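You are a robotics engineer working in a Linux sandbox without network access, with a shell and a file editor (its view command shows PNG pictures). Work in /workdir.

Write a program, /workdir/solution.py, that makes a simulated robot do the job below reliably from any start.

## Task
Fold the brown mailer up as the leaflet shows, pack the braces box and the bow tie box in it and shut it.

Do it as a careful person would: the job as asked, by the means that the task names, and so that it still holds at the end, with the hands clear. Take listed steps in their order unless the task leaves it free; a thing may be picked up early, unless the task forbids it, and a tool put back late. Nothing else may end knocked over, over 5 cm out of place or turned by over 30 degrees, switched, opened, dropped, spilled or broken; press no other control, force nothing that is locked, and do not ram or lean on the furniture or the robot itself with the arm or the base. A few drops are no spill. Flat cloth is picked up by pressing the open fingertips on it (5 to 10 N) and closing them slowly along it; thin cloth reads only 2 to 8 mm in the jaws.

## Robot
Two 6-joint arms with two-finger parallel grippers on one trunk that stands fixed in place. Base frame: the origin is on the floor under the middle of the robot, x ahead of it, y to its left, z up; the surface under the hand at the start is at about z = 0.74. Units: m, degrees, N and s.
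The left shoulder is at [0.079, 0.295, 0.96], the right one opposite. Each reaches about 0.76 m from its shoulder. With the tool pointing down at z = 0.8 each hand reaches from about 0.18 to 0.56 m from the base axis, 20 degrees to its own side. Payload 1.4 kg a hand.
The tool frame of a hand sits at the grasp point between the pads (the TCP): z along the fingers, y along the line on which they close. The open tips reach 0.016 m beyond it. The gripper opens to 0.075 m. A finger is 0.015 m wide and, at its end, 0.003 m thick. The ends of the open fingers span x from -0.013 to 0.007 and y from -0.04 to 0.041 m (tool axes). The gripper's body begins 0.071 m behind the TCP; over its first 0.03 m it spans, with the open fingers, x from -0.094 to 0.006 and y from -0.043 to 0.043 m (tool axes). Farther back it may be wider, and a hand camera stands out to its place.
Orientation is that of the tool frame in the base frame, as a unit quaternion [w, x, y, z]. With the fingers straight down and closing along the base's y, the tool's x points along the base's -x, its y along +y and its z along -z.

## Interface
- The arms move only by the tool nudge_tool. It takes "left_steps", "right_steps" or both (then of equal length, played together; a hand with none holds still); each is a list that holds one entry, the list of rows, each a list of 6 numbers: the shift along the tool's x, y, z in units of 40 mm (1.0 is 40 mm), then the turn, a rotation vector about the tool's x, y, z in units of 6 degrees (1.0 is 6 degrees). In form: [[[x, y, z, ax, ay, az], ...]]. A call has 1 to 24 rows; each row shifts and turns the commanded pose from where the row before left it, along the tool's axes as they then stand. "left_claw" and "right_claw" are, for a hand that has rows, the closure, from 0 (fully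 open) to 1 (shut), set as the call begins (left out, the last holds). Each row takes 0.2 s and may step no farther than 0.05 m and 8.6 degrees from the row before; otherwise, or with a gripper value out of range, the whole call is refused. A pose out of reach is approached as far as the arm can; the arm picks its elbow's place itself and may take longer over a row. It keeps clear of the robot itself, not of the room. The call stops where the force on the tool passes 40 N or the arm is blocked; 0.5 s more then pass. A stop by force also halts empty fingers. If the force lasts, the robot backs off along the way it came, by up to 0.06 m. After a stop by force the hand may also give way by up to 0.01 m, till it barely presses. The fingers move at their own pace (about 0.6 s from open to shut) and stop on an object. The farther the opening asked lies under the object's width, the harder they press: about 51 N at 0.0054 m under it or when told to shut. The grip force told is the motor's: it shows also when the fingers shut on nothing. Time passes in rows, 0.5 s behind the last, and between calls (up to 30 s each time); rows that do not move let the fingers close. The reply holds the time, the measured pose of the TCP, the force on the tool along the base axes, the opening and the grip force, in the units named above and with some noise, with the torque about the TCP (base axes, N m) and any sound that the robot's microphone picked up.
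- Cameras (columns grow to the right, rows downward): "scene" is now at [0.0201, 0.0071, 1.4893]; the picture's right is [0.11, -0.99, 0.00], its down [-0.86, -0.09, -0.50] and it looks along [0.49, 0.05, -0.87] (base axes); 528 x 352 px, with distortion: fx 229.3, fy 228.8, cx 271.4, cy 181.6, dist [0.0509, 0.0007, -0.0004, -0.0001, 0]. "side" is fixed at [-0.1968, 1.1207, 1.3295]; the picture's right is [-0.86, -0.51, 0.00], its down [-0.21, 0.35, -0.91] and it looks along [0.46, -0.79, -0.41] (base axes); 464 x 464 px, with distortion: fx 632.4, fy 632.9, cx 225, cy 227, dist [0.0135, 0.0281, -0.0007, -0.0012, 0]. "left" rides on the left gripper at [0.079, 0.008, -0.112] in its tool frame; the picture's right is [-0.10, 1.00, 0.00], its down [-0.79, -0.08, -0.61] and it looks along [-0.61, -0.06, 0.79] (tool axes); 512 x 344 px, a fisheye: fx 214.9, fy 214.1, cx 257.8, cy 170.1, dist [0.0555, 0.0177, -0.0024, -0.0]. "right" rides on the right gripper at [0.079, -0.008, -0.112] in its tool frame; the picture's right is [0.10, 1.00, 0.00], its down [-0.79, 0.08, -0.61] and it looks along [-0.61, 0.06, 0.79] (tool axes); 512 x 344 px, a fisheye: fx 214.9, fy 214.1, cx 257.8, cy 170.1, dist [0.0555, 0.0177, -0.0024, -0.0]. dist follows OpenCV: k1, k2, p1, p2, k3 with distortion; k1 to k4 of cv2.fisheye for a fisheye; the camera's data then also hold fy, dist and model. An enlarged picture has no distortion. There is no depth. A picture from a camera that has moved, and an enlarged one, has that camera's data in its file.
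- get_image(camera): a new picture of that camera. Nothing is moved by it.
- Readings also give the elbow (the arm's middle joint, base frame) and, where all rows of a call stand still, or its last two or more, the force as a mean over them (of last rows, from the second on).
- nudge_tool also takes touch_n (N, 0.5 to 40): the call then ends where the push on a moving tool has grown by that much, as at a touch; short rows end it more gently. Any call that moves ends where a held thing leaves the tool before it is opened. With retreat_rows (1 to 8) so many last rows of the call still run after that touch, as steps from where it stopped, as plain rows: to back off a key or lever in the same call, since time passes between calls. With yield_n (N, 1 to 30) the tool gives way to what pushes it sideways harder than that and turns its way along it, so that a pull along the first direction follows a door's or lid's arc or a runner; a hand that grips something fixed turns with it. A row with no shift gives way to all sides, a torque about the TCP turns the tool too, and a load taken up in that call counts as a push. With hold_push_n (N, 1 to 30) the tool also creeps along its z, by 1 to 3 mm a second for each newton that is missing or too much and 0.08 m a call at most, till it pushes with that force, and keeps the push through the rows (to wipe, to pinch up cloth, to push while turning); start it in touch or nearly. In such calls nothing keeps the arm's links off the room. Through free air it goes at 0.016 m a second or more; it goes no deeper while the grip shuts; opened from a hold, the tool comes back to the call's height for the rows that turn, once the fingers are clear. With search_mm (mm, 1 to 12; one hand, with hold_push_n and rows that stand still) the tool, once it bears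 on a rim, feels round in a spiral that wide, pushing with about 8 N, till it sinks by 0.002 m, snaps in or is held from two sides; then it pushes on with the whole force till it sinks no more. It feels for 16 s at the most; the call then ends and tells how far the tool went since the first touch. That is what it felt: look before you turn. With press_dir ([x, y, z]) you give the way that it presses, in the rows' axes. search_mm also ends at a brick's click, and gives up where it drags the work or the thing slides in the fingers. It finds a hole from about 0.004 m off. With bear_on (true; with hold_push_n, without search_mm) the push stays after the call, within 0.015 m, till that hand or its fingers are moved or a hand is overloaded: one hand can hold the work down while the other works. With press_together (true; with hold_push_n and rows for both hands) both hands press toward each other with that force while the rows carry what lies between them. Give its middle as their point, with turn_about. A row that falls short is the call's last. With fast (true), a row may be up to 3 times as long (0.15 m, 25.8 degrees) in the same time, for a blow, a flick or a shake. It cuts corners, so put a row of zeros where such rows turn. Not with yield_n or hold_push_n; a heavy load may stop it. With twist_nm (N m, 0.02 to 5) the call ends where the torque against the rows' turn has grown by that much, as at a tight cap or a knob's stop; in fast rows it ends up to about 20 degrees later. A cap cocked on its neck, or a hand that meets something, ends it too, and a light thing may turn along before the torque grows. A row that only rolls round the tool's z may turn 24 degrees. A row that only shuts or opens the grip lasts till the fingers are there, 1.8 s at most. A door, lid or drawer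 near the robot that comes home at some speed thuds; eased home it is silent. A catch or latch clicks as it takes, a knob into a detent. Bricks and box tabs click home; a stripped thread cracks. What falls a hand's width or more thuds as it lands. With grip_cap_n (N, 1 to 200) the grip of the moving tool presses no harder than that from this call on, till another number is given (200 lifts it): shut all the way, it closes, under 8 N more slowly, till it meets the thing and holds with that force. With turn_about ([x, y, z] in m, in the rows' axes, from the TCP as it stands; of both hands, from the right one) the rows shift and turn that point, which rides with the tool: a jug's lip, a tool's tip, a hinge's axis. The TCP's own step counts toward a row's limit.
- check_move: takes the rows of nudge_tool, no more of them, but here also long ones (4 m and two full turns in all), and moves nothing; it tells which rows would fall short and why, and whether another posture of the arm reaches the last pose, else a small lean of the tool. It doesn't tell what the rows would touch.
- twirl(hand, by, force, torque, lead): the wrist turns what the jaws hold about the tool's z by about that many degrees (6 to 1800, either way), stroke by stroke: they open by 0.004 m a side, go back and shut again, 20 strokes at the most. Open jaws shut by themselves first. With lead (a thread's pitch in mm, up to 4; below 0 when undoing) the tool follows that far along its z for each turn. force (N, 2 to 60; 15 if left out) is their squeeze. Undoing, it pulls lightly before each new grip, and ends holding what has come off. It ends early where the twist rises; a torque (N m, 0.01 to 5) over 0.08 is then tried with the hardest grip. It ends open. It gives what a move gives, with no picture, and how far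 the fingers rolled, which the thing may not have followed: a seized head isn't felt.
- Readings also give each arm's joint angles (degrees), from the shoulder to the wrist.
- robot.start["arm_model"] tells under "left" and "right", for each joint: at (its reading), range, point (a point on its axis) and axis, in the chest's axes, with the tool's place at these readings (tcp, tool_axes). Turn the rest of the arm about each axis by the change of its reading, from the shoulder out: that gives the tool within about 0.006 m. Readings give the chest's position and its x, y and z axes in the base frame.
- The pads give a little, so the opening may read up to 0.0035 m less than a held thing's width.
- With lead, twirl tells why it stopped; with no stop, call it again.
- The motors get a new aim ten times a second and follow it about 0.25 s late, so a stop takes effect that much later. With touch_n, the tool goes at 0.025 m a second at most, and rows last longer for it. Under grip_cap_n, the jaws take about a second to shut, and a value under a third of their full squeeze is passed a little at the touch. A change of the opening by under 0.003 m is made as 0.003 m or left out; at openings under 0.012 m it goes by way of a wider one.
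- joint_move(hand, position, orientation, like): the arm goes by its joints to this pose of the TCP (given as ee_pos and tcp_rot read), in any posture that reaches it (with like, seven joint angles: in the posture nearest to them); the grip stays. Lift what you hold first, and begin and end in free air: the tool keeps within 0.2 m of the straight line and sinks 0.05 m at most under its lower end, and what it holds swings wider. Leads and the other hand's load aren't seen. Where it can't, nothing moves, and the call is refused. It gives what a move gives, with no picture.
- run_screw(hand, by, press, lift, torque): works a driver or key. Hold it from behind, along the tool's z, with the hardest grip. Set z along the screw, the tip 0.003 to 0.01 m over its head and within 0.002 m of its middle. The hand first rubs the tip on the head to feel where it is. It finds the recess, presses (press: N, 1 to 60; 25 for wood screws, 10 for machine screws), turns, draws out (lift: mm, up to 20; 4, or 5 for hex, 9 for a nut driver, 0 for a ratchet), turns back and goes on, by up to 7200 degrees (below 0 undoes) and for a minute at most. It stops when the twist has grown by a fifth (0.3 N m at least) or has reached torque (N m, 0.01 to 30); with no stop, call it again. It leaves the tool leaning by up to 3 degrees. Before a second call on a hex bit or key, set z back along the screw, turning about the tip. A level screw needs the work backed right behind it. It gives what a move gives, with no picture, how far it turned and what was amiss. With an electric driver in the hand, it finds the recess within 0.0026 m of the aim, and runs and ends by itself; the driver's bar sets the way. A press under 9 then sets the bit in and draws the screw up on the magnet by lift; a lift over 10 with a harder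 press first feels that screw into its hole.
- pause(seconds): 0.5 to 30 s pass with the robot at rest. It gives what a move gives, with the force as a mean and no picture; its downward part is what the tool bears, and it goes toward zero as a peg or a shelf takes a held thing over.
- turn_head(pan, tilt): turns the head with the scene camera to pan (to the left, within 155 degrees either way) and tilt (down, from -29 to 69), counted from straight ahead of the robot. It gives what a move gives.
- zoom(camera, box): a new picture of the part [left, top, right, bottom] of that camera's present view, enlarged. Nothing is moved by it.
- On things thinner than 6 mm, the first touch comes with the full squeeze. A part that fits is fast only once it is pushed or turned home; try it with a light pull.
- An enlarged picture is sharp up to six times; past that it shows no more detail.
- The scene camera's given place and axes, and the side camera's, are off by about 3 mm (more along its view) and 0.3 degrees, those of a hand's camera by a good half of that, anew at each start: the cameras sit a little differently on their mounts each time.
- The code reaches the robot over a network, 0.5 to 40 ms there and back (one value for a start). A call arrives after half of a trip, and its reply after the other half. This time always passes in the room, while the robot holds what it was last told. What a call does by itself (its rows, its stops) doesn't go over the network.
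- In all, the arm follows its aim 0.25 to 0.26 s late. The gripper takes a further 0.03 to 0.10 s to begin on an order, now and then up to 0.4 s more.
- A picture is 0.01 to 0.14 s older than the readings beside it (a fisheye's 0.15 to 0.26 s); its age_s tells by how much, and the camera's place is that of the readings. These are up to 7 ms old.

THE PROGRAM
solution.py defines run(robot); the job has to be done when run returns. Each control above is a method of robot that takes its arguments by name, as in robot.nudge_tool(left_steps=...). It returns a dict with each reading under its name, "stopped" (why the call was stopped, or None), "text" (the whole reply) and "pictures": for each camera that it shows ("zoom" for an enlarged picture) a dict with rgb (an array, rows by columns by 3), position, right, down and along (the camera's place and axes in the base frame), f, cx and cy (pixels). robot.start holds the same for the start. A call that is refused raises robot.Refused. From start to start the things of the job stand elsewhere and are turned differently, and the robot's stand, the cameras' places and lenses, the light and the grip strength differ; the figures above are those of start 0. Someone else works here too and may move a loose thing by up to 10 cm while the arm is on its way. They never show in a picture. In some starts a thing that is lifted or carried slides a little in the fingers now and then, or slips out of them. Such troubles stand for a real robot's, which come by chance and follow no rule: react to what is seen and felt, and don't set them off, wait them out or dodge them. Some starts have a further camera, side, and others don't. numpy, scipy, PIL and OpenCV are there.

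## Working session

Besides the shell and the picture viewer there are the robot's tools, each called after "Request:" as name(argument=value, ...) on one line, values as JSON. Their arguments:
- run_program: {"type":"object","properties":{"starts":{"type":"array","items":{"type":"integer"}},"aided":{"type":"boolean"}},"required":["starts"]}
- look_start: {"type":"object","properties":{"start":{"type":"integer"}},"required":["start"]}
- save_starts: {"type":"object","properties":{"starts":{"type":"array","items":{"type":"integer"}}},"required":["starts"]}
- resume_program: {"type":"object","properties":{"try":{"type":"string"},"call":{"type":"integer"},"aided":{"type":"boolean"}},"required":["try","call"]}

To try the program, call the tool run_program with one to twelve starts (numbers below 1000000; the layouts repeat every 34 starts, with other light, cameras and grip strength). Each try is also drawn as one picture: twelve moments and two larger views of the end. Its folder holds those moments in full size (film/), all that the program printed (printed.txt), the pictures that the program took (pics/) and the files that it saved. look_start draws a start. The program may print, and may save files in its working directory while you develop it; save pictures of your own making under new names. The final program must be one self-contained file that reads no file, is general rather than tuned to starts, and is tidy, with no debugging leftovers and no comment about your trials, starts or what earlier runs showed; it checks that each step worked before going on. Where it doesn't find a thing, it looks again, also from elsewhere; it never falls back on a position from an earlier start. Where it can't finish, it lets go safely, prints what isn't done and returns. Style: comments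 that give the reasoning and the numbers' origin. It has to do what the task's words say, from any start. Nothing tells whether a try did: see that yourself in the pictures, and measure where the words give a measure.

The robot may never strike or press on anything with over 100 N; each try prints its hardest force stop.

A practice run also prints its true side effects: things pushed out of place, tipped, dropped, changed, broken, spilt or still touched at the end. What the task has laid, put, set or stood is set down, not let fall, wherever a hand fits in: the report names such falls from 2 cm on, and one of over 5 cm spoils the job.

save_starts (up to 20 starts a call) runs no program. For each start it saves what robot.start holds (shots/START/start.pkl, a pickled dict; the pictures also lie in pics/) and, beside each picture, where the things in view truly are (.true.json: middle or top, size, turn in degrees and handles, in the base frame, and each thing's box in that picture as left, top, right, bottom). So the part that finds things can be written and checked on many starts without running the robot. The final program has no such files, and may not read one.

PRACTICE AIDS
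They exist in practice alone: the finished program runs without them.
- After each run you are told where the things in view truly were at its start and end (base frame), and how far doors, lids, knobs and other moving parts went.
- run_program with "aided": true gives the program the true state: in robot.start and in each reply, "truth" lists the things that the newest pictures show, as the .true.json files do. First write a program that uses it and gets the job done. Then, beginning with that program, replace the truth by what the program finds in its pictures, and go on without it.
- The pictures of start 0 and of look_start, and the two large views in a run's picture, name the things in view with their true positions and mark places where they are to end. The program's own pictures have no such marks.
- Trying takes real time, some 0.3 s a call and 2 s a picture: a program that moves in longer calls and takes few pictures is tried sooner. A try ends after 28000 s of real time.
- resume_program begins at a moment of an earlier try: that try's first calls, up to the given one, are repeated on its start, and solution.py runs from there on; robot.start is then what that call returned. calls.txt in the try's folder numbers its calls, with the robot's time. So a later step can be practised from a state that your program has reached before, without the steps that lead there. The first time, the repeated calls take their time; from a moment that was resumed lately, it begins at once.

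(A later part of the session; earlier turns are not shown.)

```bash
cd /workdir && wc -l src/*.py dev/*.py && cat src/fold.py
```

```text
   181 src/arm.py
   341 src/fold.py
    85 src/geom.py
   308 src/job.py
    72 src/mailer.py
   210 src/see.py
    30 dev/a.py
    21 dev/b.py
   159 dev/base.py
    45 dev/body.py
    26 dev/c.py
    27 dev/c1.py
    36 dev/c2.py
    12 dev/c3.py
    35 dev/c4.py
    22 dev/c5.py
    14 dev/d.py
    82 dev/dbg.py
    64 dev/dry.py
    12 dev/drypatch.py
    17 dev/e.py
    39 dev/ev.py
    11 dev/f.py
    22 dev/g.py
    10 dev/g2.py
    21 dev/g3.py
    35 dev/harness.py
    18 dev/k1.py
    14 dev/mont.py
    28 dev/t1.py
    10 dev/t2.py
     9 dev/t3.py
    13 dev/top.py
    66 dev/vis.py
  2095 total
from job import *
# ---
def on_panel(panel, point, folds):
    """Where a point of the flat blank's right half lies at these crease angles."""
    return panel_poses(folds)[panel] * point


class Folder(Job):
    def hold(self, hand, point, tilt, lean, roll=92, gap=0, force=28, height=CARD):
        """Presses the card on the table with the finger ends."""
        def way(z, force=0):
            return self.way(hand, (*point, height + z), tilt, lean, roll=roll, push=-force * UP)

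        self.approach(hand, way(12), gap, back=113 - height, up=20)
        self.go(hand, way(0), way(-2, force), step=5)
        log('  hold', self.finger_place(hand), self.arms[hand].force)  # DEV

    def release(self, hand):
        self.withdraw(hand, back=max(50, 860 - self.arms[hand].pose.p[2]), up=20)

    def wait(self, seconds):
        self.hands.call("pause", seconds=seconds)

    def finger_place(self, hand, finger=0):
        """Where the finger ends are in the mailer's frame, mirrored for the left hand; finger as in way."""
        s = SIDE[hand]
        return self.box.inv() * (self.arms[hand].pose * (TIP - (0, s * finger, 0))) * (s, 1, 1)

    def on_flap(self, hand, outer, bend, depth=28, lean=15, y=0):
        """The waypoint with a side flap's inner wall between the jaws, its outer wall raised and its top bent so far."""
        folds = {"right outer wall": outer, "right wall top": bend - min(bend / 2, 12), "right inner wall": min(bend / 2, 12)}
        return self.way(hand, on_panel("right inner wall", (217 - depth, y, CARD / 2), folds), 90 - outer - bend, lean)

    def scoop_side(self, hand):
        """Gets the edge of a side flap that lies flat between the jaws."""
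        def edge(out, z, tilt=8, push=0, down=0):
            return self.way(hand, origin + (out, 0, z), tilt, 15 * ramp(tilt, 10, 55), push=(-push, 0, -down), finger=30)

        origin = vec(217, 0, 0)
        self.approach(hand, edge(12, 15), gap=60)
        self.go(hand, edge(12, -6), step=4)
        origin[2] = self.finger_place(hand, 30)[2]
        for lift in range(2):
            self.go(hand, edge(8, 0, down=1.5), edge(-3, 0, push=4, down=1.5), step=2)
            origin[0] = self.finger_place(hand, 30)[0]
            self.go(hand, edge(0, 0, push=4.5), edge(-2, 26, 3, 4), step=3)
            log('  lifted', origin, T('ro', 'rt', 'ri', 'lo', 'lt', 'li'))  # DEV
            if not lift:
                self.go(hand, edge(0, 3, push=3), edge(8, 0), step=3)
        self.go(hand, edge(-4, 26, 30, 4), edge(-11, 26, 45, 2), edge(-28, 22, 55), step=4, turn=4)

    def pinch_side(self, hand, **grip):
        name = hand + " wall top"
        if self.folds.get(name, 0) < 5:
            self.scoop_side(hand)
        else:
            self.approach(hand, self.way(hand, (232, 0, 4), 55, 15, finger=30), gap=60)
            self.go(hand, self.way(hand, (189, 0, 4), 55, 15, finger=30), step=8)
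        self.go(hand, self.on_flap(hand, 8, 27, **grip), gap=14, step=8)
        self.go(hand, self.on_flap(hand, 8, 27, **grip), gap=0, grip_cap_n=200)
        log('  pinched', self.arms[hand].gap, T('ro', 'rt', 'ri', 'lo', 'lt', 'li'))  # DEV

    def cock_side(self, hand):
        self.release(OTHER[hand])
        self.hold(OTHER[hand], (-132, 0), 40, 5)
        self.go(hand, *[self.on_flap(hand, 7, b) for b in (35, 50, 65)], step=8)
        self.wait(2)
        log('  cocked', T('ro', 'rt', 'ri', 'lo', 'lt', 'li'))  # DEV
        self.go(hand, *[self.on_flap(hand, 0, b) for b in (55, 35)], step=8)
        self.folds[hand + " wall top"] = 27

    def let_go_side(self, hand):
        self.go(hand, self.arms[hand].aim, gap=10)
        self.go(hand, self.on_flap(hand, 0, 30))
        self.go(hand, self.on_flap(hand, 0, 30), gap=24)
        self.withdraw(hand)

    def start_wall(self, wall):
        """The left hand keeps the wall on the table while the right tips the floor up by its side flap."""
        s = 1 if wall == "back" else -1
        grip = self.on_flap("right", 0, 38, lean=8 + 22 * s, y=10)[0]

        def tipped(*angles):
            return [turn_about(self.box * (0, s * 56.5, CARD / 2), self.box.R @ (-s * a, 0, 0)) * grip for a in angles]

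        self.go("right", grip, gap=14)
        if wall == "front":
            self.release("left")
        self.hold("left", (-10, s * 76), 20, 3)
        self.go("right", grip, gap=0)
        self.go("right", *tipped(*range(8, 65, 8)), step=10)
        self.wait(4)
        snap('s_tip_' + wall)  # DEV
        log('  tipped', T('F', 'B', 'lid', 'ro', 'rt', 'ri'))  # DEV
        self.go("right", *tipped(50, 38, 26), step=15)
        self.release("left")
        self.go("right", *tipped(12, 0), step=10)
        self.folds[wall] = 26
        log('  set', T('F', 'B', 'lid', 'ro', 'rt', 'ri'))  # DEV

    def start_walls(self):
        self.hold("left", (25, 5), 20, 3)
        self.pinch_side("right")
        self.cock_side("right")
        self.start_wall("front")
        self.start_wall("back")
        self.let_go_side("right")
        log('  free', T('F', 'B'))  # DEV

    def carry_blank(self, goal):
        self.pinch_side("right")
        grip = self.on_flap("right", 0, 35)[0]
        end = goal * self.box.inv() * grip
        self.go("right", grip.shifted(4 * UP), end.shifted(4 * UP), end, step=10, turn=2)
        self.box = goal
        self.let_go_side("right")
        self.track()

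    def fold_back(self):
        def behind(angle, force=0, out=0, radius=None):
            t, folds = ramp(angle, 32, 136), {"back": angle, "lid": 12 * ramp(angle, 30, 55) * (force > 0) * (radius is None)}
            push = rot((min(angle + 20, 168), 0, 0)) @ (force * UP)
            spot = on_panel("lid", (62 + out, 56.5 + (radius or 175 - 62 * t), -4), folds)
            return self.way("left", spot, 62 - 14 * t - out / 8, yaw=14 - 39 * t + out / 5, roll=20 * t - 20, push=push)

        start = self.folds["back"] - 8
        self.hold("right", (148, -5), 48, 0, gap=70)
        self.approach("left", behind(start, out=45))
        self.go("left", behind(start), *[behind(a, 2 + 2 * ramp(a, 100, 137)) for a in np.linspace(start + 8, 137, 12)], step=12)
        self.go("left", behind(132, 4, radius=80), behind(134, 7, radius=46), behind(145, 14, radius=46), behind(153, 22, radius=46), step=8)
        self.wait(8)
        snap('s_back2')  # DEV
        log('  bent', T('B', 'lid', 'lw', 'rw', 'rbe', 'ro'))  # DEV
        self.go("left", behind(135, radius=46), *[behind(a) for a in (115, 100, 85, 75)], behind(75, out=85), step=20)
        self.withdraw("left")
        self.release("right")
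        self.folds.update({"back": 89, "left back ear": -22, "right back ear": -22})
        self.track()
        log('  set', T('F', 'B', 'lid', 'lw', 'rw', 'rbe'))  # DEV

    def fold_front(self):
        def behind(angle, force=0, radius=46):
            t = ramp(angle, 30, 137)
            spot = on_panel("front", (64, -56.5 - radius, -3), {"front": angle})
            return self.way("left", spot, 42 + 19 * t, yaw=55 - 25 * t, roll=140 - 135 * t, push=rot((-angle - 15, 0, 0)) @ (force * UP))

        self.hold("right", (8, 25), 22, 16, 105)
        self.approach("left", behind(8, radius=62), back=20, up=80)
        self.go("left", behind(8, radius=50), *[behind(a, 5 * ramp(a, 10, 40) + 2 * ramp(a, 100, 137)) for a in np.linspace(15, 137, 12)],
                behind(145, 14), behind(153, 22), step=6)
        self.wait(8)
        snap('s_front')  # DEV
        log('  bent', T('F', 'lfe', 'rfe'))  # DEV
        self.go("left", *[behind(a) for a in (135, 115, 95, 78)], step=15)
        self.withdraw("left", back=10, up=80)
        self.release("right")
        self.folds.update({"front": 89, "left front ear": -22, "right front ear": -22})
        self.track()
        snap('s_front2')  # DEV
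        log('  set', T('F', 'B', 'lid', 'lfe', 'rfe'))  # DEV

    def fold_ear(self, hand, wall):
        ear, s = f"right {wall} ear", 1 if wall == "back" else -1
        first, last = {"front": ((41, 80, 12), (60, 10, 19)), "back": ((52, -20, 20), (57, 32, 0))}[wall]

        def behind(angle, force=0, out=0):
            frame = panel_poses({wall: self.folds[wall] + force, ear: angle})[ear]
            tilt, yaw, roll = first + (vec(*last) - first) * ramp(angle, 0, 135)
            return self.way(hand, frame * (89.8 + 37, s * (56.5 + 17), -3) + (out, 0, 0), tilt, 0, yaw, roll, frame.R @ (force * UP))

        self.approach(hand, behind(-45, out=32), back=25, up=50)
        self.go(hand, behind(-45), *[behind(a, 3.5 * ramp(a, -20, 10)) for a in np.linspace(-20, 142, 11)], step=8)
        self.wait(7)
        log('  bent', T(hand[0] + wall[0] + 'e', 'F', 'B'))  # DEV
        self.go(hand, *[behind(a) for a in (115, 90, 65)], step=12)
        self.withdraw(hand, back=40, up=50)
        self.folds[f"{hand} {wall} ear"], self.folds[wall] = 84, 81

    def straighten(self, hand, wall):
        """Pushing an ear past square has leant its wall outward, where the crease's friction keeps it."""
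        s, stance, back = {"front": (-1, (48, 0, 85, 30), 20), "back": (1, (68, 0, -10, 10), 60)}[wall]

        def behind(angle, out=0, force=0):
            frame = panel_poses({wall: angle})[wall]
            return self.way(hand, frame * (76 + out, s * (56.5 + 41), -5), *stance, frame.R @ (force * UP))

        self.approach(hand, behind(60, 25), back=back, up=55 - back / 2)
        self.go(hand, behind(60), behind(80, 0, 1), behind(95, 0, 3), step=6)
        log('  pushed', T('F', 'B'))  # DEV
        self.go(hand, behind(70), behind(70, 25), step=12)
        self.withdraw(hand, back=back, up=55 - back / 2)
        self.folds[wall] = 89

    def fold_ears(self, wall):
        for hand in HANDS:
            self.hold(OTHER[hand], (20, 32), 14, 24)
            self.fold_ear(hand, wall)
            if hand == "right":
                self.straighten(hand, wall)
            self.release(OTHER[hand])
        self.track()
        snap('s_ears' + wall)  # DEV
        log('  set', T('F', 'B', 'lfe', 'rfe', 'lbe', 'rbe', 'lw', 'rw'))  # DEV

    def raise_side(self, hand):
        grip = dict(lean=30, y=-12)
        if hand == "right":
            self.hold("left", (28, 28), 32, 20)
        else:
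            self.grip_side("right")
        self.pinch_side(hand, **grip)
        self.go(hand, *[self.on_flap(hand, a, 30 - a / 4.5, **grip) for a in range(20, 81, 12)], step=10)
        self.wait(4)
        log('  raised', T(*[hand[0] + k for k in ('o', 't', 'i', 'fe', 'be')], 'F', 'B'))  # DEV
        bend = self.folds.get(hand + " wall top", 0)
        self.go(hand, *[self.on_flap(hand, a, bend, **grip) for a in (60, 42)], step=12)
        self.go(hand, self.arms[hand].aim, gap=20)
        self.go(hand, self.on_flap(hand, 42, bend, depth=-25, **grip), step=15)
        log('  let go', T(*[hand[0] + k for k in ('o', 't', 'i', 'fe', 'be')], 'F', 'B'))  # DEV
        self.folds[hand + " outer wall"] = 42

    def roll_side(self, hand):
        def spot(outer, bend, radius, off=0):
            top = min(bend * 0.9, 92)
            frame = panel_poses({"right outer wall": outer, "right wall top": top, "right inner wall": bend - top})["right inner wall"]
            return frame * (161.1 + radius, 0, -off), frame.R @ UP

        def over(outer, bend, radius, gap, off=0, force=0):
            point, inward = spot(outer, bend, radius, off)
            tilt = np.interp(outer + bend, (40, 80, 180, 250), (56, 33, 20, 0))
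            return self.way(hand, point, tilt, 33, push=force * inward, finger=-gap / 2)

        outer, bend = self.folds[hand + " outer wall"], self.folds.get(hand + " wall top", 0)
        self.go(hand, over(outer, bend, 84, 20, 26), over(outer, bend, 32, 20, 18), over(55, 28, 32, 20, 3, 3), gap=20, step=12)
        self.go(hand, *[over(o, b, 32, 62, 3, 3) for o, b in ((72, 34), (90, 40), (90, 55), (90, 72))], over(90, 90, 38, 62, 0, 4),
                gap=62, step=8)
        for bend in (100, 112, 124, 136, 148, 160):
            gap = 97 - spot(90, bend, 42)[0][0]
            self.go(hand, over(90, bend, 42, gap, 0, 3 * ramp(bend, 170, 100)), gap=gap, step=5)
        log('  rolled', T(*[hand[0] + k for k in ('o', 't', 'i', 'fe', 'be')], 'F', 'B'))  # DEV

    def lock_side(self, hand):
        k = [hand[0] + k for k in ('o', 't', 'i')]  # DEV
        clicks = self.hands.clicks
        for gap in (25, 20, 16):
            self.go(hand, self.way(hand, (96 - gap / 2, 0, 26), 0, 33), gap=gap, step=5)
        for force in (13, 18, 10, 25):
            self.go(hand, self.on_side_wall(hand, 28), gap=12.5, step=5)
            self.go(hand, self.on_side_wall(hand, 28), gap=0, grip_cap_n=force)
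            self.wait(1)
            log('  squeezed', force, self.arms[hand].gap, self.finger_place(hand), A(*k))  # DEV
            self.go(hand, self.on_side_wall(hand, 12, force / 2), step=2)
            log('  dragged', self.arms[hand].gap, self.finger_place(hand), A(*k))  # DEV
            self.go(hand, self.arms[hand].aim, gap=14)
            if self.hands.clicks > clicks:
                break
        else:
            raise Stopped(f"the {hand} wall's tabs did not click home")
        self.let_go_wall(hand)
        log('  away', T(*k))  # DEV
        self.folds.update({f"{hand} {name}": 90 for name in ("outer wall", "wall top", "inner wall", "front ear", "back ear")})
        if hand == "left":
            self.let_go_wall("right")
        else:
            self.release("left")
        self.track()
        log('  set', A(*k), T('F', 'B'))  # DEV

    def on_side_wall(self, hand, height=21, force=0, y=0):
        return self.way(hand, (90.5, y, height), 0, 33, push=-force * UP)

    def grip_side(self, hand):
        self.approach(hand, self.on_side_wall(hand, y=-14), gap=30, back=45, up=50)
        self.go(hand, self.arms[hand].aim, gap=0, grip_cap_n=200)
        self.go(hand, self.on_side_wall(hand, force=15, y=-14))
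        log('  grip', self.arms[hand].gap, self.finger_place(hand), T())  # DEV

    def let_go_wall(self, hand):
        self.go(hand, self.arms[hand].aim)
        self.go(hand, self.arms[hand].aim, gap=30)
        self.withdraw(hand, back=45, up=50)

    def fold_tuck(self):
        def pinch(lid, tuck):
            frame = self.box * panel_poses({"back": 89, "lid": lid, "tuck": tuck})["tuck"]
            R = frame.R @ axes((-cos(55), -sin(55), 0), (sin(55), -cos(55), 0))
            return Pose(frame * (45, 227.2 + 26, CARD / 2) - R @ TIP, R)

        self.grip_side("left")
        self.approach("right", (pinch(0, 0), np.zeros(3)), gap=40, back=60, up=20)
        self.go("right", pinch(0, 0), gap=0, grip_cap_n=200)
        log('  pinched', self.arms["right"].gap, T('B', 'lid', 'tuck'))  # DEV
        self.go("right", *[pinch(-70 * ramp(a, 0, 110), a) for a in np.linspace(12, 146, 12)], step=10)
        log('  bent', T('B', 'lid', 'tuck', 'rw'))  # DEV
        self.wait(7)
        snap('s_tuck', P=(0, 80, 80))  # DEV
        log('  bent', T('B', 'lid', 'tuck', 'rw'))  # DEV
        self.go("right", pinch(-60, 125), pinch(-48, 105), pinch(-35, 85), step=10)
        self.go("right", pinch(-35, 85), gap=24)
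        self.folds.update(lid=-35, tuck=85)
        self.withdraw("right", back=60, up=20)
        self.let_go_wall("left")
        self.track()
        log('  set', T('B', 'lid', 'tuck', 'rw'))  # DEV

    def fold_wing(self, hand):
        def behind(angle, force=0, out=0):
            lid = self.folds["lid"] + np.interp(angle, (0, 30, 90, 152), (0, 8, 2, -10)) * (force > 0)
            frame = panel_poses({"back": 89, "lid": lid, "right wing": angle})["right wing"]
            tilt, yaw, roll = vec(69, 3, -33) + vec(-17, -7, -52) * ramp(angle, 0, 140)
            return self.way(hand, frame * (82 + 33, 117.5 + 45, -3) + (out, 0, 0), tilt, 0, yaw, roll, frame.R @ (force * UP))

        k = ('B', 'lid', 'tuck', hand[0] + 'w')  # DEV
        self.grip_side(OTHER[hand])
        self.approach(hand, behind(-28, out=35), back=45, up=15)
        self.go(hand, behind(-28))
        for a in np.linspace(0, 150, 11):
            self.go(hand, behind(a, 1 + 3 * ramp(a, 0, 20)), step=8)
            log('  ', a, T(*k))  # DEV
        self.wait(7)
        snap('s_wing' + hand, P=(0, 80, 80))  # DEV
        self.go(hand, *[behind(a) for a in (120, 95, 65)], step=12)
        self.folds[hand + " wing"] = 88
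        self.withdraw(hand, back=60, up=20)
        self.let_go_wall(OTHER[hand])
        self.track()
        log('  set', T(*k))  # DEV

    def pack(self, name, height):
        side = 230 * np.sign((self.box.inv() * self.goods[name].p)[0])
        stops = [(side, -15, 16), (side, -15, 82), (0, -15, 82), (0, 3, 82), (0, 3, height + 10), (0, 3, height + 1)]
        hand, grasp, route = self.pick(name, [[self.box * Pose(stop, rot((4, 0, 0))) for stop in stops]])
        ways = [stop * grasp for stop in route]
        self.go(hand, self.arms[hand].aim.shifted(16 * UP), *ways[:4], step=20, carrying=True)
        self.go(hand, ways[4], (ways[5], -2 * UP), step=6, carrying=True)
        log('  down', hand, self.arms[hand].gap, T(), R.T[name]['centre'], R.T[name]['tilt'])  # DEV
        snap('s_pack%d' % height)  # DEV
        self.go(hand, self.arms[hand].aim, gap=GOODS[name][1] + 7)
        self.go(hand, *[way.shifted(20 * UP) for way in ways[3:0:-1]], step=15)
        self.rest(hand)
        log('  packed', T(), R.T[name]['centre'], R.T[name]['tilt'], R.T[name]['yaw'])  # DEV
```

```bash
cd /workdir && cat src/job.py
```

```text
from see import *
# ---
SIDE = {"left": -1, "right": 1}  # the sign of each hand's side in the mailer's frame
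OTHER = {"left": "right", "right": "left"}
DOWN = np.diag([-1.0, 1.0, -1.0])
BALANCE = Pose((0, 45, 0))  # the point of the flat blank about which it needs least room to turn
# Where a finger may press on the blank's right half, at least 25 mm inside its outline.
FINGER_SPOTS = [(0, -80), (60, -85), (110, -80), (50, 0), (100, 0), (140, 0), (185, 0), (50, 85), (110, 80), (0, 150),
                (50, 150), (100, 175), (40, 200), (40, 245)]


def plan_cells(points):
    return np.round((points[:, :2] - PLAN[0, 0]) / GRID).astype(np.int32)[:, ::-1].copy()


class Job:
    def __init__(self, robot):
        self.hands, self.folds, self.scene_error, self.goods = Hands(robot), {}, Pose(), {}
        self.arms = self.hands.arms

    def rest(self, *hands):
        for hand in hands or HANDS:
            self.hands.jump(hand, self.leaning(hand, vec(300, -440 * SIDE[hand], 1000), 20))

    def leaning(self, hand, tip, lean):
        """The pose with the finger ends at this place in which the tool leans toward its own shoulder."""
        away = tip - self.arms[hand].points[0]
        R = rot(np.degrees(np.arctan2(away[1], away[0])) * UP) @ rot((0, -lean, 0)) @ DOWN
        return Pose(tip - R @ TIP, R)

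    def scene(self, around=None, radius=0):
        """A picture from the head, enlarged to this radius around a point if one is given."""
        if around is None:
            self.wide = cam = Camera(self.hands.call("get_image", camera="scene")["pictures"]["scene"])
        else:
            (u, v), (rows, columns) = self.wide.project(around)[0], self.wide.green.shape
            r = radius * self.wide.f[0] / np.linalg.norm(around - self.wide.pose.p)
            window = np.clip([u - 1.3 * r, v - r, u + 1.3 * r, v + r], 0, [columns, rows] * 2)
            cam = Camera(self.hands.call("zoom", camera="scene", box=window.tolist())["pictures"]["zoom"])
        cam.pose = self.scene_error * cam.pose
        return cam

    def track(self, *creases):
        """Measures where the mailer is now, and the angles of the creases named."""
        cam = self.scene(self.box * (0, 50, 30), 250)

        def place(x):
            return mailer_shape({**self.folds, **dict(zip(creases, x[3:]))}), on_table(*x[:3])

        guess = [*self.box.p[:2], self.box.yaw] + [self.folds.get(c, 0) for c in creases]
        x = cam.fit("mailer", place, guess, [8, 8, 3] + [10] * len(creases))
        self.box = on_table(*x[:3])
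        self.folds.update(zip(creases, x[3:]))
        log('  track', x, T())  # DEV

    def survey(self):
        """Finds the blank, the goods and the free part of the table."""
        self.rest()
        self.hands.call("turn_head", pan=0, tilt=60)
        self.find_blank()
        for name in GOODS:
            self.find_goods(name)
        cam = self.wide
        things = [cam.cover(mailer_shape({}), self.box)] + [cam.cover(goods_shape(n), p) for n, p in self.goods.items()]
        free = cam.plan(np.maximum(cam.table, cv2.dilate(sum(things), np.ones((7, 7)))), TABLE) > 0.5
        self.free = cv2.morphologyEx(free.astype(np.uint8), cv2.MORPH_OPEN, np.ones((5, 5)))
        x, y = PLAN.transpose(2, 0, 1)
        self.near = np.percentile(np.where(self.free, x, 1000).min(0)[abs(y[0]) < 400], 70)
        self.far = np.percentile(np.where(self.free, x, 0).max(0)[abs(y[0]) < 260], 10)
        log('  near', self.near, 'far', self.far)  # DEV

    def find_blank(self):
        score, self.box = self.scene().search("mailer", mailer_shape({}))
        self.track()

    def find_goods(self, name, cam=None):
        cam, shape = cam or self.scene(), goods_shape(name)
        score, pose = cam.search(name, shape)
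        self.goods[name] = on_table(*cam.fit(name, lambda x: (shape, on_table(*x)), [*pose.p[:2], pose.yaw], (6, 6, 4)))
        log('  goods', name, round(score, 2), self.goods[name].p, round(self.goods[name].yaw))  # DEV
        return score > 0.25

    def viewpoints(self, arm, count):
        """Poses over the blank from which the hand's camera sees it, as unlike each other as can be."""
        found = []
        for dx, dy in ((-60, 60), (40, 60), (-60, -40), (40, -40), (0, 0)):
            for yaw in range(-160, 161, 40):
                for tilt in ((0, 0, 0), (0, 35, 0), (35, 0, 0), (-35, 0, 0), (0, -25, 0)):
                    pose = Pose(self.box.p + (dx, dy * arm.side, 110), rot(yaw * UP) @ DOWN @ rot(tilt))
                    eye, sight = pose * (79, 0, -112), pose.R @ (-0.61, 0, 0.79)
                    spot = eye + sight * (TABLE - eye[2]) / min(sight[2], -0.01)
                    if sight[2] < -0.55 and np.linalg.norm(spot - self.box * (0, 30, 0)) < 120 and (pose * (-44, 0, -190))[0] > 240:
                        q, miss = arm.joints_for(pose, arm.first_guess(pose))
                        if miss < 1 and arm.margin(q) > 8:
                            found.append((q, pose))
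        spread = np.array([q for q, _ in found]) * (2, 2, 2, 1, 1, 0.5)
        chosen = [np.linalg.norm(spread - spread.mean(0), axis=1).argmin()]
        while len(chosen) < count:
            chosen.append(np.linalg.norm(spread[:, None] - spread[chosen], axis=2).min(1).argmax())
        return [found[i][1] for i in sorted(chosen, key=lambda i: found[i][0][5])]

    def calibrate(self):
        sights = []
        for hand, arm in self.arms.items():
            for pose in self.viewpoints(arm, 8):
                self.hands.jump(hand, pose)
                sight = self.hand_view(hand)
                if sight.match(self.box):
                    sights.append(sight)
            self.rest(hand)
        box, cost = calibrate(self.arms, sights, self.box)
        log('  cal', len(sights), cost, box.p, box.yaw)  # DEV
        shift, self.box = box * self.box.inv(), box
        self.scene_error, self.goods = shift * self.scene_error, {n: shift * p for n, p in self.goods.items()}
        self.rest()

    def way(self, hand, point, tilt=0, lean=0, yaw=0, roll=0, push=(0, 0, 0), finger=0):
        """A waypoint in the mailer's frame, given for the right hand and mirrored for the left.

        The tool stands on the point with its camera toward the robot. It then rolls about itself, leans toward the
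        robot, tilts toward its own side and swings round toward the robot by yaw. finger is how far outward of the
        middle of the jaws the spot lies that is put on the point.
        """
        s = SIDE[hand]
        R = self.box.R @ rot(-s * yaw * UP) @ rot((0, s * tilt, 0)) @ rot((lean, 0, 0)) @ axes(-UP, (s * sin(roll), -cos(roll), 0))
        tip = self.box * (vec(*point) * (s, 1, 1))
        return Pose(tip - R @ (TIP - (0, s * finger, 0)), R), self.box.R @ (vec(*push) * (s, 1, 1))

    def staging(self, hand, pose, back, up):
        """A pose in free air behind and above this one, moved ahead or back to where the arm is most at ease."""
        poses = [(pose * Pose((0, 0, -back))).shifted((ahead, 0, up)) for ahead in (0, up / 2, -up / 2)]
        return max(poses, key=lambda p: min(self.arms[hand].ease(p), 20))

    def approach(self, hand, way, gap=0, back=50, up=60):
        """Brings a hand from its rest to a waypoint, from behind and above."""
        self.hands.jump(hand, self.staging(hand, way[0], back, up))
        self.go(hand, way[0] * Pose((0, 0, -10)), way, gap=gap)

    def withdraw(self, hand, back=50, up=60, **options):
        pose = self.arms[hand].aim
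        self.go(hand, pose, pose * Pose((0, 0, -back)), self.staging(hand, pose, back, up), **options)
        self.rest(hand)

    def go(self, hand, *ways, gap=None, **options):
        return self.hands.move({hand: list(ways)}, gaps={} if gap is None else {hand: gap}, **options)

    def hand_view(self, hand):
        self.hands.call("pause", seconds=0.5)
        return Sight(self.arms[hand], self.hands.call("get_image", camera=hand)["pictures"][hand])

    # ---- Sliding things about

    def slide(self, strokes):
        """Presses the finger ends on the first of their points and draws them through the others.

        Card grips the fingers no better than it grips the table (both about 0.45), so it follows them only by
        some 70 percent, and pressing harder than 7 N merely jams the leaning tool.
        """
        def way(hand, point, lift=0, push=(0, 0, 0)):
            reach = np.linalg.norm((point - self.arms[hand].points[0])[:2])
            return self.leaning(hand, point + lift * UP, np.interp(reach, (510, 620), (25, 45))), vec(*push)

        for hand, points in strokes.items():
            self.hands.jump(hand, way(hand, points[0], 110)[0])
        self.hands.move({h: way(h, p[0], 12) for h, p in strokes.items()}, gaps=dict.fromkeys(strokes, 0))
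        self.hands.move({h: [way(h, p[0]), way(h, p[0], 0, -6 * UP)]
                         + [way(h, b, 0, 6 * (0.45 * unit(b - a + 1e-6) - UP)) for a, b in zip(p, p[1:])]
                         for h, p in strokes.items()}, step=10)
        self.hands.move({h: [self.arms[h].pose.shifted(z * UP) for z in (15, 110)] for h in strokes}, step=40)
        self.rest(*strokes)

    def can_slide(self, hand, points):
        """Which of these paths (paths by points by 3) a hand can follow with its tool leaning by 25 degrees."""
        away = (points - self.arms[hand].points[0])[..., :2]
        reach = np.linalg.norm(away, axis=-1)
        camera_x = points[..., 0] - 150 * away[..., 0] / reach
        return ((reach > 240) & (reach < 535) & (camera_x > 185) & (points[..., 0] > self.near + 15)).all(-1)

    def blank_strokes(self, goal):
        """The two fingers' paths that bring the blank farthest toward the goal."""
        spots = np.array([(s * x, y, CARD) for x, y in FINGER_SPOTS for s in (1, -1)])
        here, there = self.box * BALANCE, goal * BALANCE
        best = 0, None
        for share in (1.35, 1, 0.7, 0.5, 0.35, 0.2):
            paths = np.stack([here.towards(there, t) * BALANCE.inv() * spots for t in np.linspace(0, share, 7)], 1)
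            left, right = paths[self.can_slide("left", paths)], paths[self.can_slide("right", paths)]
            apart = left[:, None] - right
            span = np.linalg.norm(apart[:, :, 0], axis=-1)
            score = share * np.minimum(span, 330) * (apart[..., 1].min(-1) > 150)
            if score.size and score.max() > best[0]:
                i, j = np.unravel_index(score.argmax(), score.shape)
                best = score.max(), {"left": left[i], "right": right[j]}
        if best[1]:
            return best[1]
        paths = np.stack([here.shifted(t * (there.p - here.p)) * BALANCE.inv() * spots for t in np.linspace(0, 1, 4)], 1)
        for hand in HANDS:
            for path in sorted(paths[self.can_slide(hand, paths)], key=lambda p: np.linalg.norm(p[0] - here.p)):
                return {hand: path}
        raise Stopped("the blank lies out of reach")

    def work_place(self):
        """Lid away from the robot, as near as the hands allow and with the tuck flap short of the leaflet."""
        return on_table(np.clip(self.far - 300, 350, 375), 0, -90)

    def place_blank(self):
        goal = self.work_place()
        for _ in range(16):
            off = goal.inv() * self.box
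            if np.hypot(*off.p[:2]) < 12 and abs(off.yaw) < 4:
                return
            self.slide(self.blank_strokes(goal))
            self.find_blank()
        raise Stopped("the blank could not be slid to the working place")

    # ---- Carrying the goods

    def plan_carry(self, name, routes):
        """The easiest (hand, grasp in the box's frame, route) for the first route, a list of the box's poses, that has a fair one."""
        pose = self.goods[name]
        grasps = []
        for hand, arm in self.arms.items():
            for flip in (0, 180):
                for lean in (15, 0, 28, -15, 38, -28):
                    R = rot(flip * UP) @ rot((0, -lean, 0)) @ DOWN
                    grasp = Pose(5 * UP - R @ TIP, R)
                    ease = min(arm.ease((pose * grasp).shifted(z * UP)) for z in (0, 80))
                    if ease > 3:
                        grasps.append((min(ease, 15), lean, hand, grasp))
        for route in routes:
            rated = []
            for turned in (route, [stop * Pose(R=rot(180 * UP)) for stop in route]):
                stops = [pose.towards(turned[0], t) for t in (0.25, 0.5, 0.75)] + turned
                rated += [(min(ease, *[self.arms[hand].ease(stop * grasp) for stop in stops]) - abs(lean - 15) / 20, hand, grasp, turned)
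                          for ease, lean, hand, grasp in grasps]
            best = max(rated, key=lambda r: r[0], default=[0])
            if best[0] > 1:
                return best[1:]

    def pick(self, name, routes):
        for _ in range(5):
            plan = self.plan_carry(name, routes)
            if not plan:
                self.draw_nearer(name)
                continue
            hand, grasp, _ = plan
            before = self.goods[name]
            self.hands.jump(hand, (before * grasp).shifted(80 * UP))
            self.go(hand, self.arms[hand].aim, gap=75)
            seen = self.find_goods(name, self.hand_view(hand).cam)
            off = before.inv() * self.goods[name]
            if abs(wrap(off.yaw)) > 90:
                off = off * Pose(R=rot(180 * UP))
            if seen and np.linalg.norm(off.p) < 15 and abs(off.yaw) < 10:
                pose = before * off * grasp
                self.go(hand, pose.shifted(25 * UP))
                self.go(hand, pose, step=6, touch_n=10)
                self.go(hand, self.arms[hand].aim, gap=0, grip_cap_n=20)
                log('  gap', self.arms[hand].gap)  # DEV
                if self.holds(hand, name):
                    return plan
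                self.go(hand, self.arms[hand].aim, gap=75)
                self.go(hand, pose.shifted(80 * UP))
            self.rest(hand)
            self.find_goods(name)
        raise Stopped(f"the {name} could not be picked up")

    def draw_nearer(self, name):
        top = self.goods[name] * (0, 0, GOODS[name][2])
        hand = "left" if top[1] > 0 else "right"
        way = vec(420, -370 * SIDE[hand], top[2]) - top
        self.slide({hand: [top, top + unit(way) * min(110, np.linalg.norm(way))]})
        self.find_goods(name)

    def holds(self, hand, name):
        return abs(self.arms[hand].gap - GOODS[name][1] + 1.5) < 5

    def parking_spots(self, name):
        """Places for a box beside the work, clear of the blank's way there and of the other box, nearest first."""
        goal = self.work_place()
        taken = (self.free == 0).astype(np.uint8)
        taken[(abs(PLAN[..., 1]) < 310) & (PLAN[..., 0] < goal.p[0] + 300)] = 1
        solids = [(self.box * BALANCE).towards(goal * BALANCE, t) * BALANCE.inv() * plate
                  for t in np.linspace(0, 1, 12) for plate in PLATES.values()]
        for solid in solids + [p * goods_shape(n)[0] for n, p in self.goods.items() if n != name]:
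            cv2.fillConvexPoly(taken, cv2.convexHull(plan_cells(solid)), 1)
        room = GRID * cv2.distanceTransform(1 - taken, cv2.DIST_L2, 5)

        def clearance(pose):
            cells = plan_cells(pose * goods_shape(name)[0])
            return room[cells[:, 1].clip(0, len(room) - 1), cells[:, 0].clip(0, room.shape[1] - 1)].min()

        here = self.goods[name]
        if clearance(here) > 20:
            return []
        spots = [on_table(x, y, 0) for x in range(310, 500, 30) for y in range(-560, 561, 15)]
        spots.sort(key=lambda p: np.linalg.norm(p.p - here.p) + 20 * max(0, 35 - clearance(p)))
        return spots[:12]

    def park(self, name):
        spots = self.parking_spots(name)
        if spots:
            hand, grasp, (_, target) = self.pick(name, [[spot.shifted(80 * UP), spot] for spot in spots])
            self.go(hand, self.arms[hand].aim.shifted(14 * UP), (target * grasp).shifted(14 * UP), step=20)
            self.go(hand, (target * grasp, -2 * UP), step=5)
            self.go(hand, self.arms[hand].aim, gap=75)
            self.go(hand, (target * grasp).shifted(80 * UP))
            self.rest(hand)
            self.find_goods(name)
```

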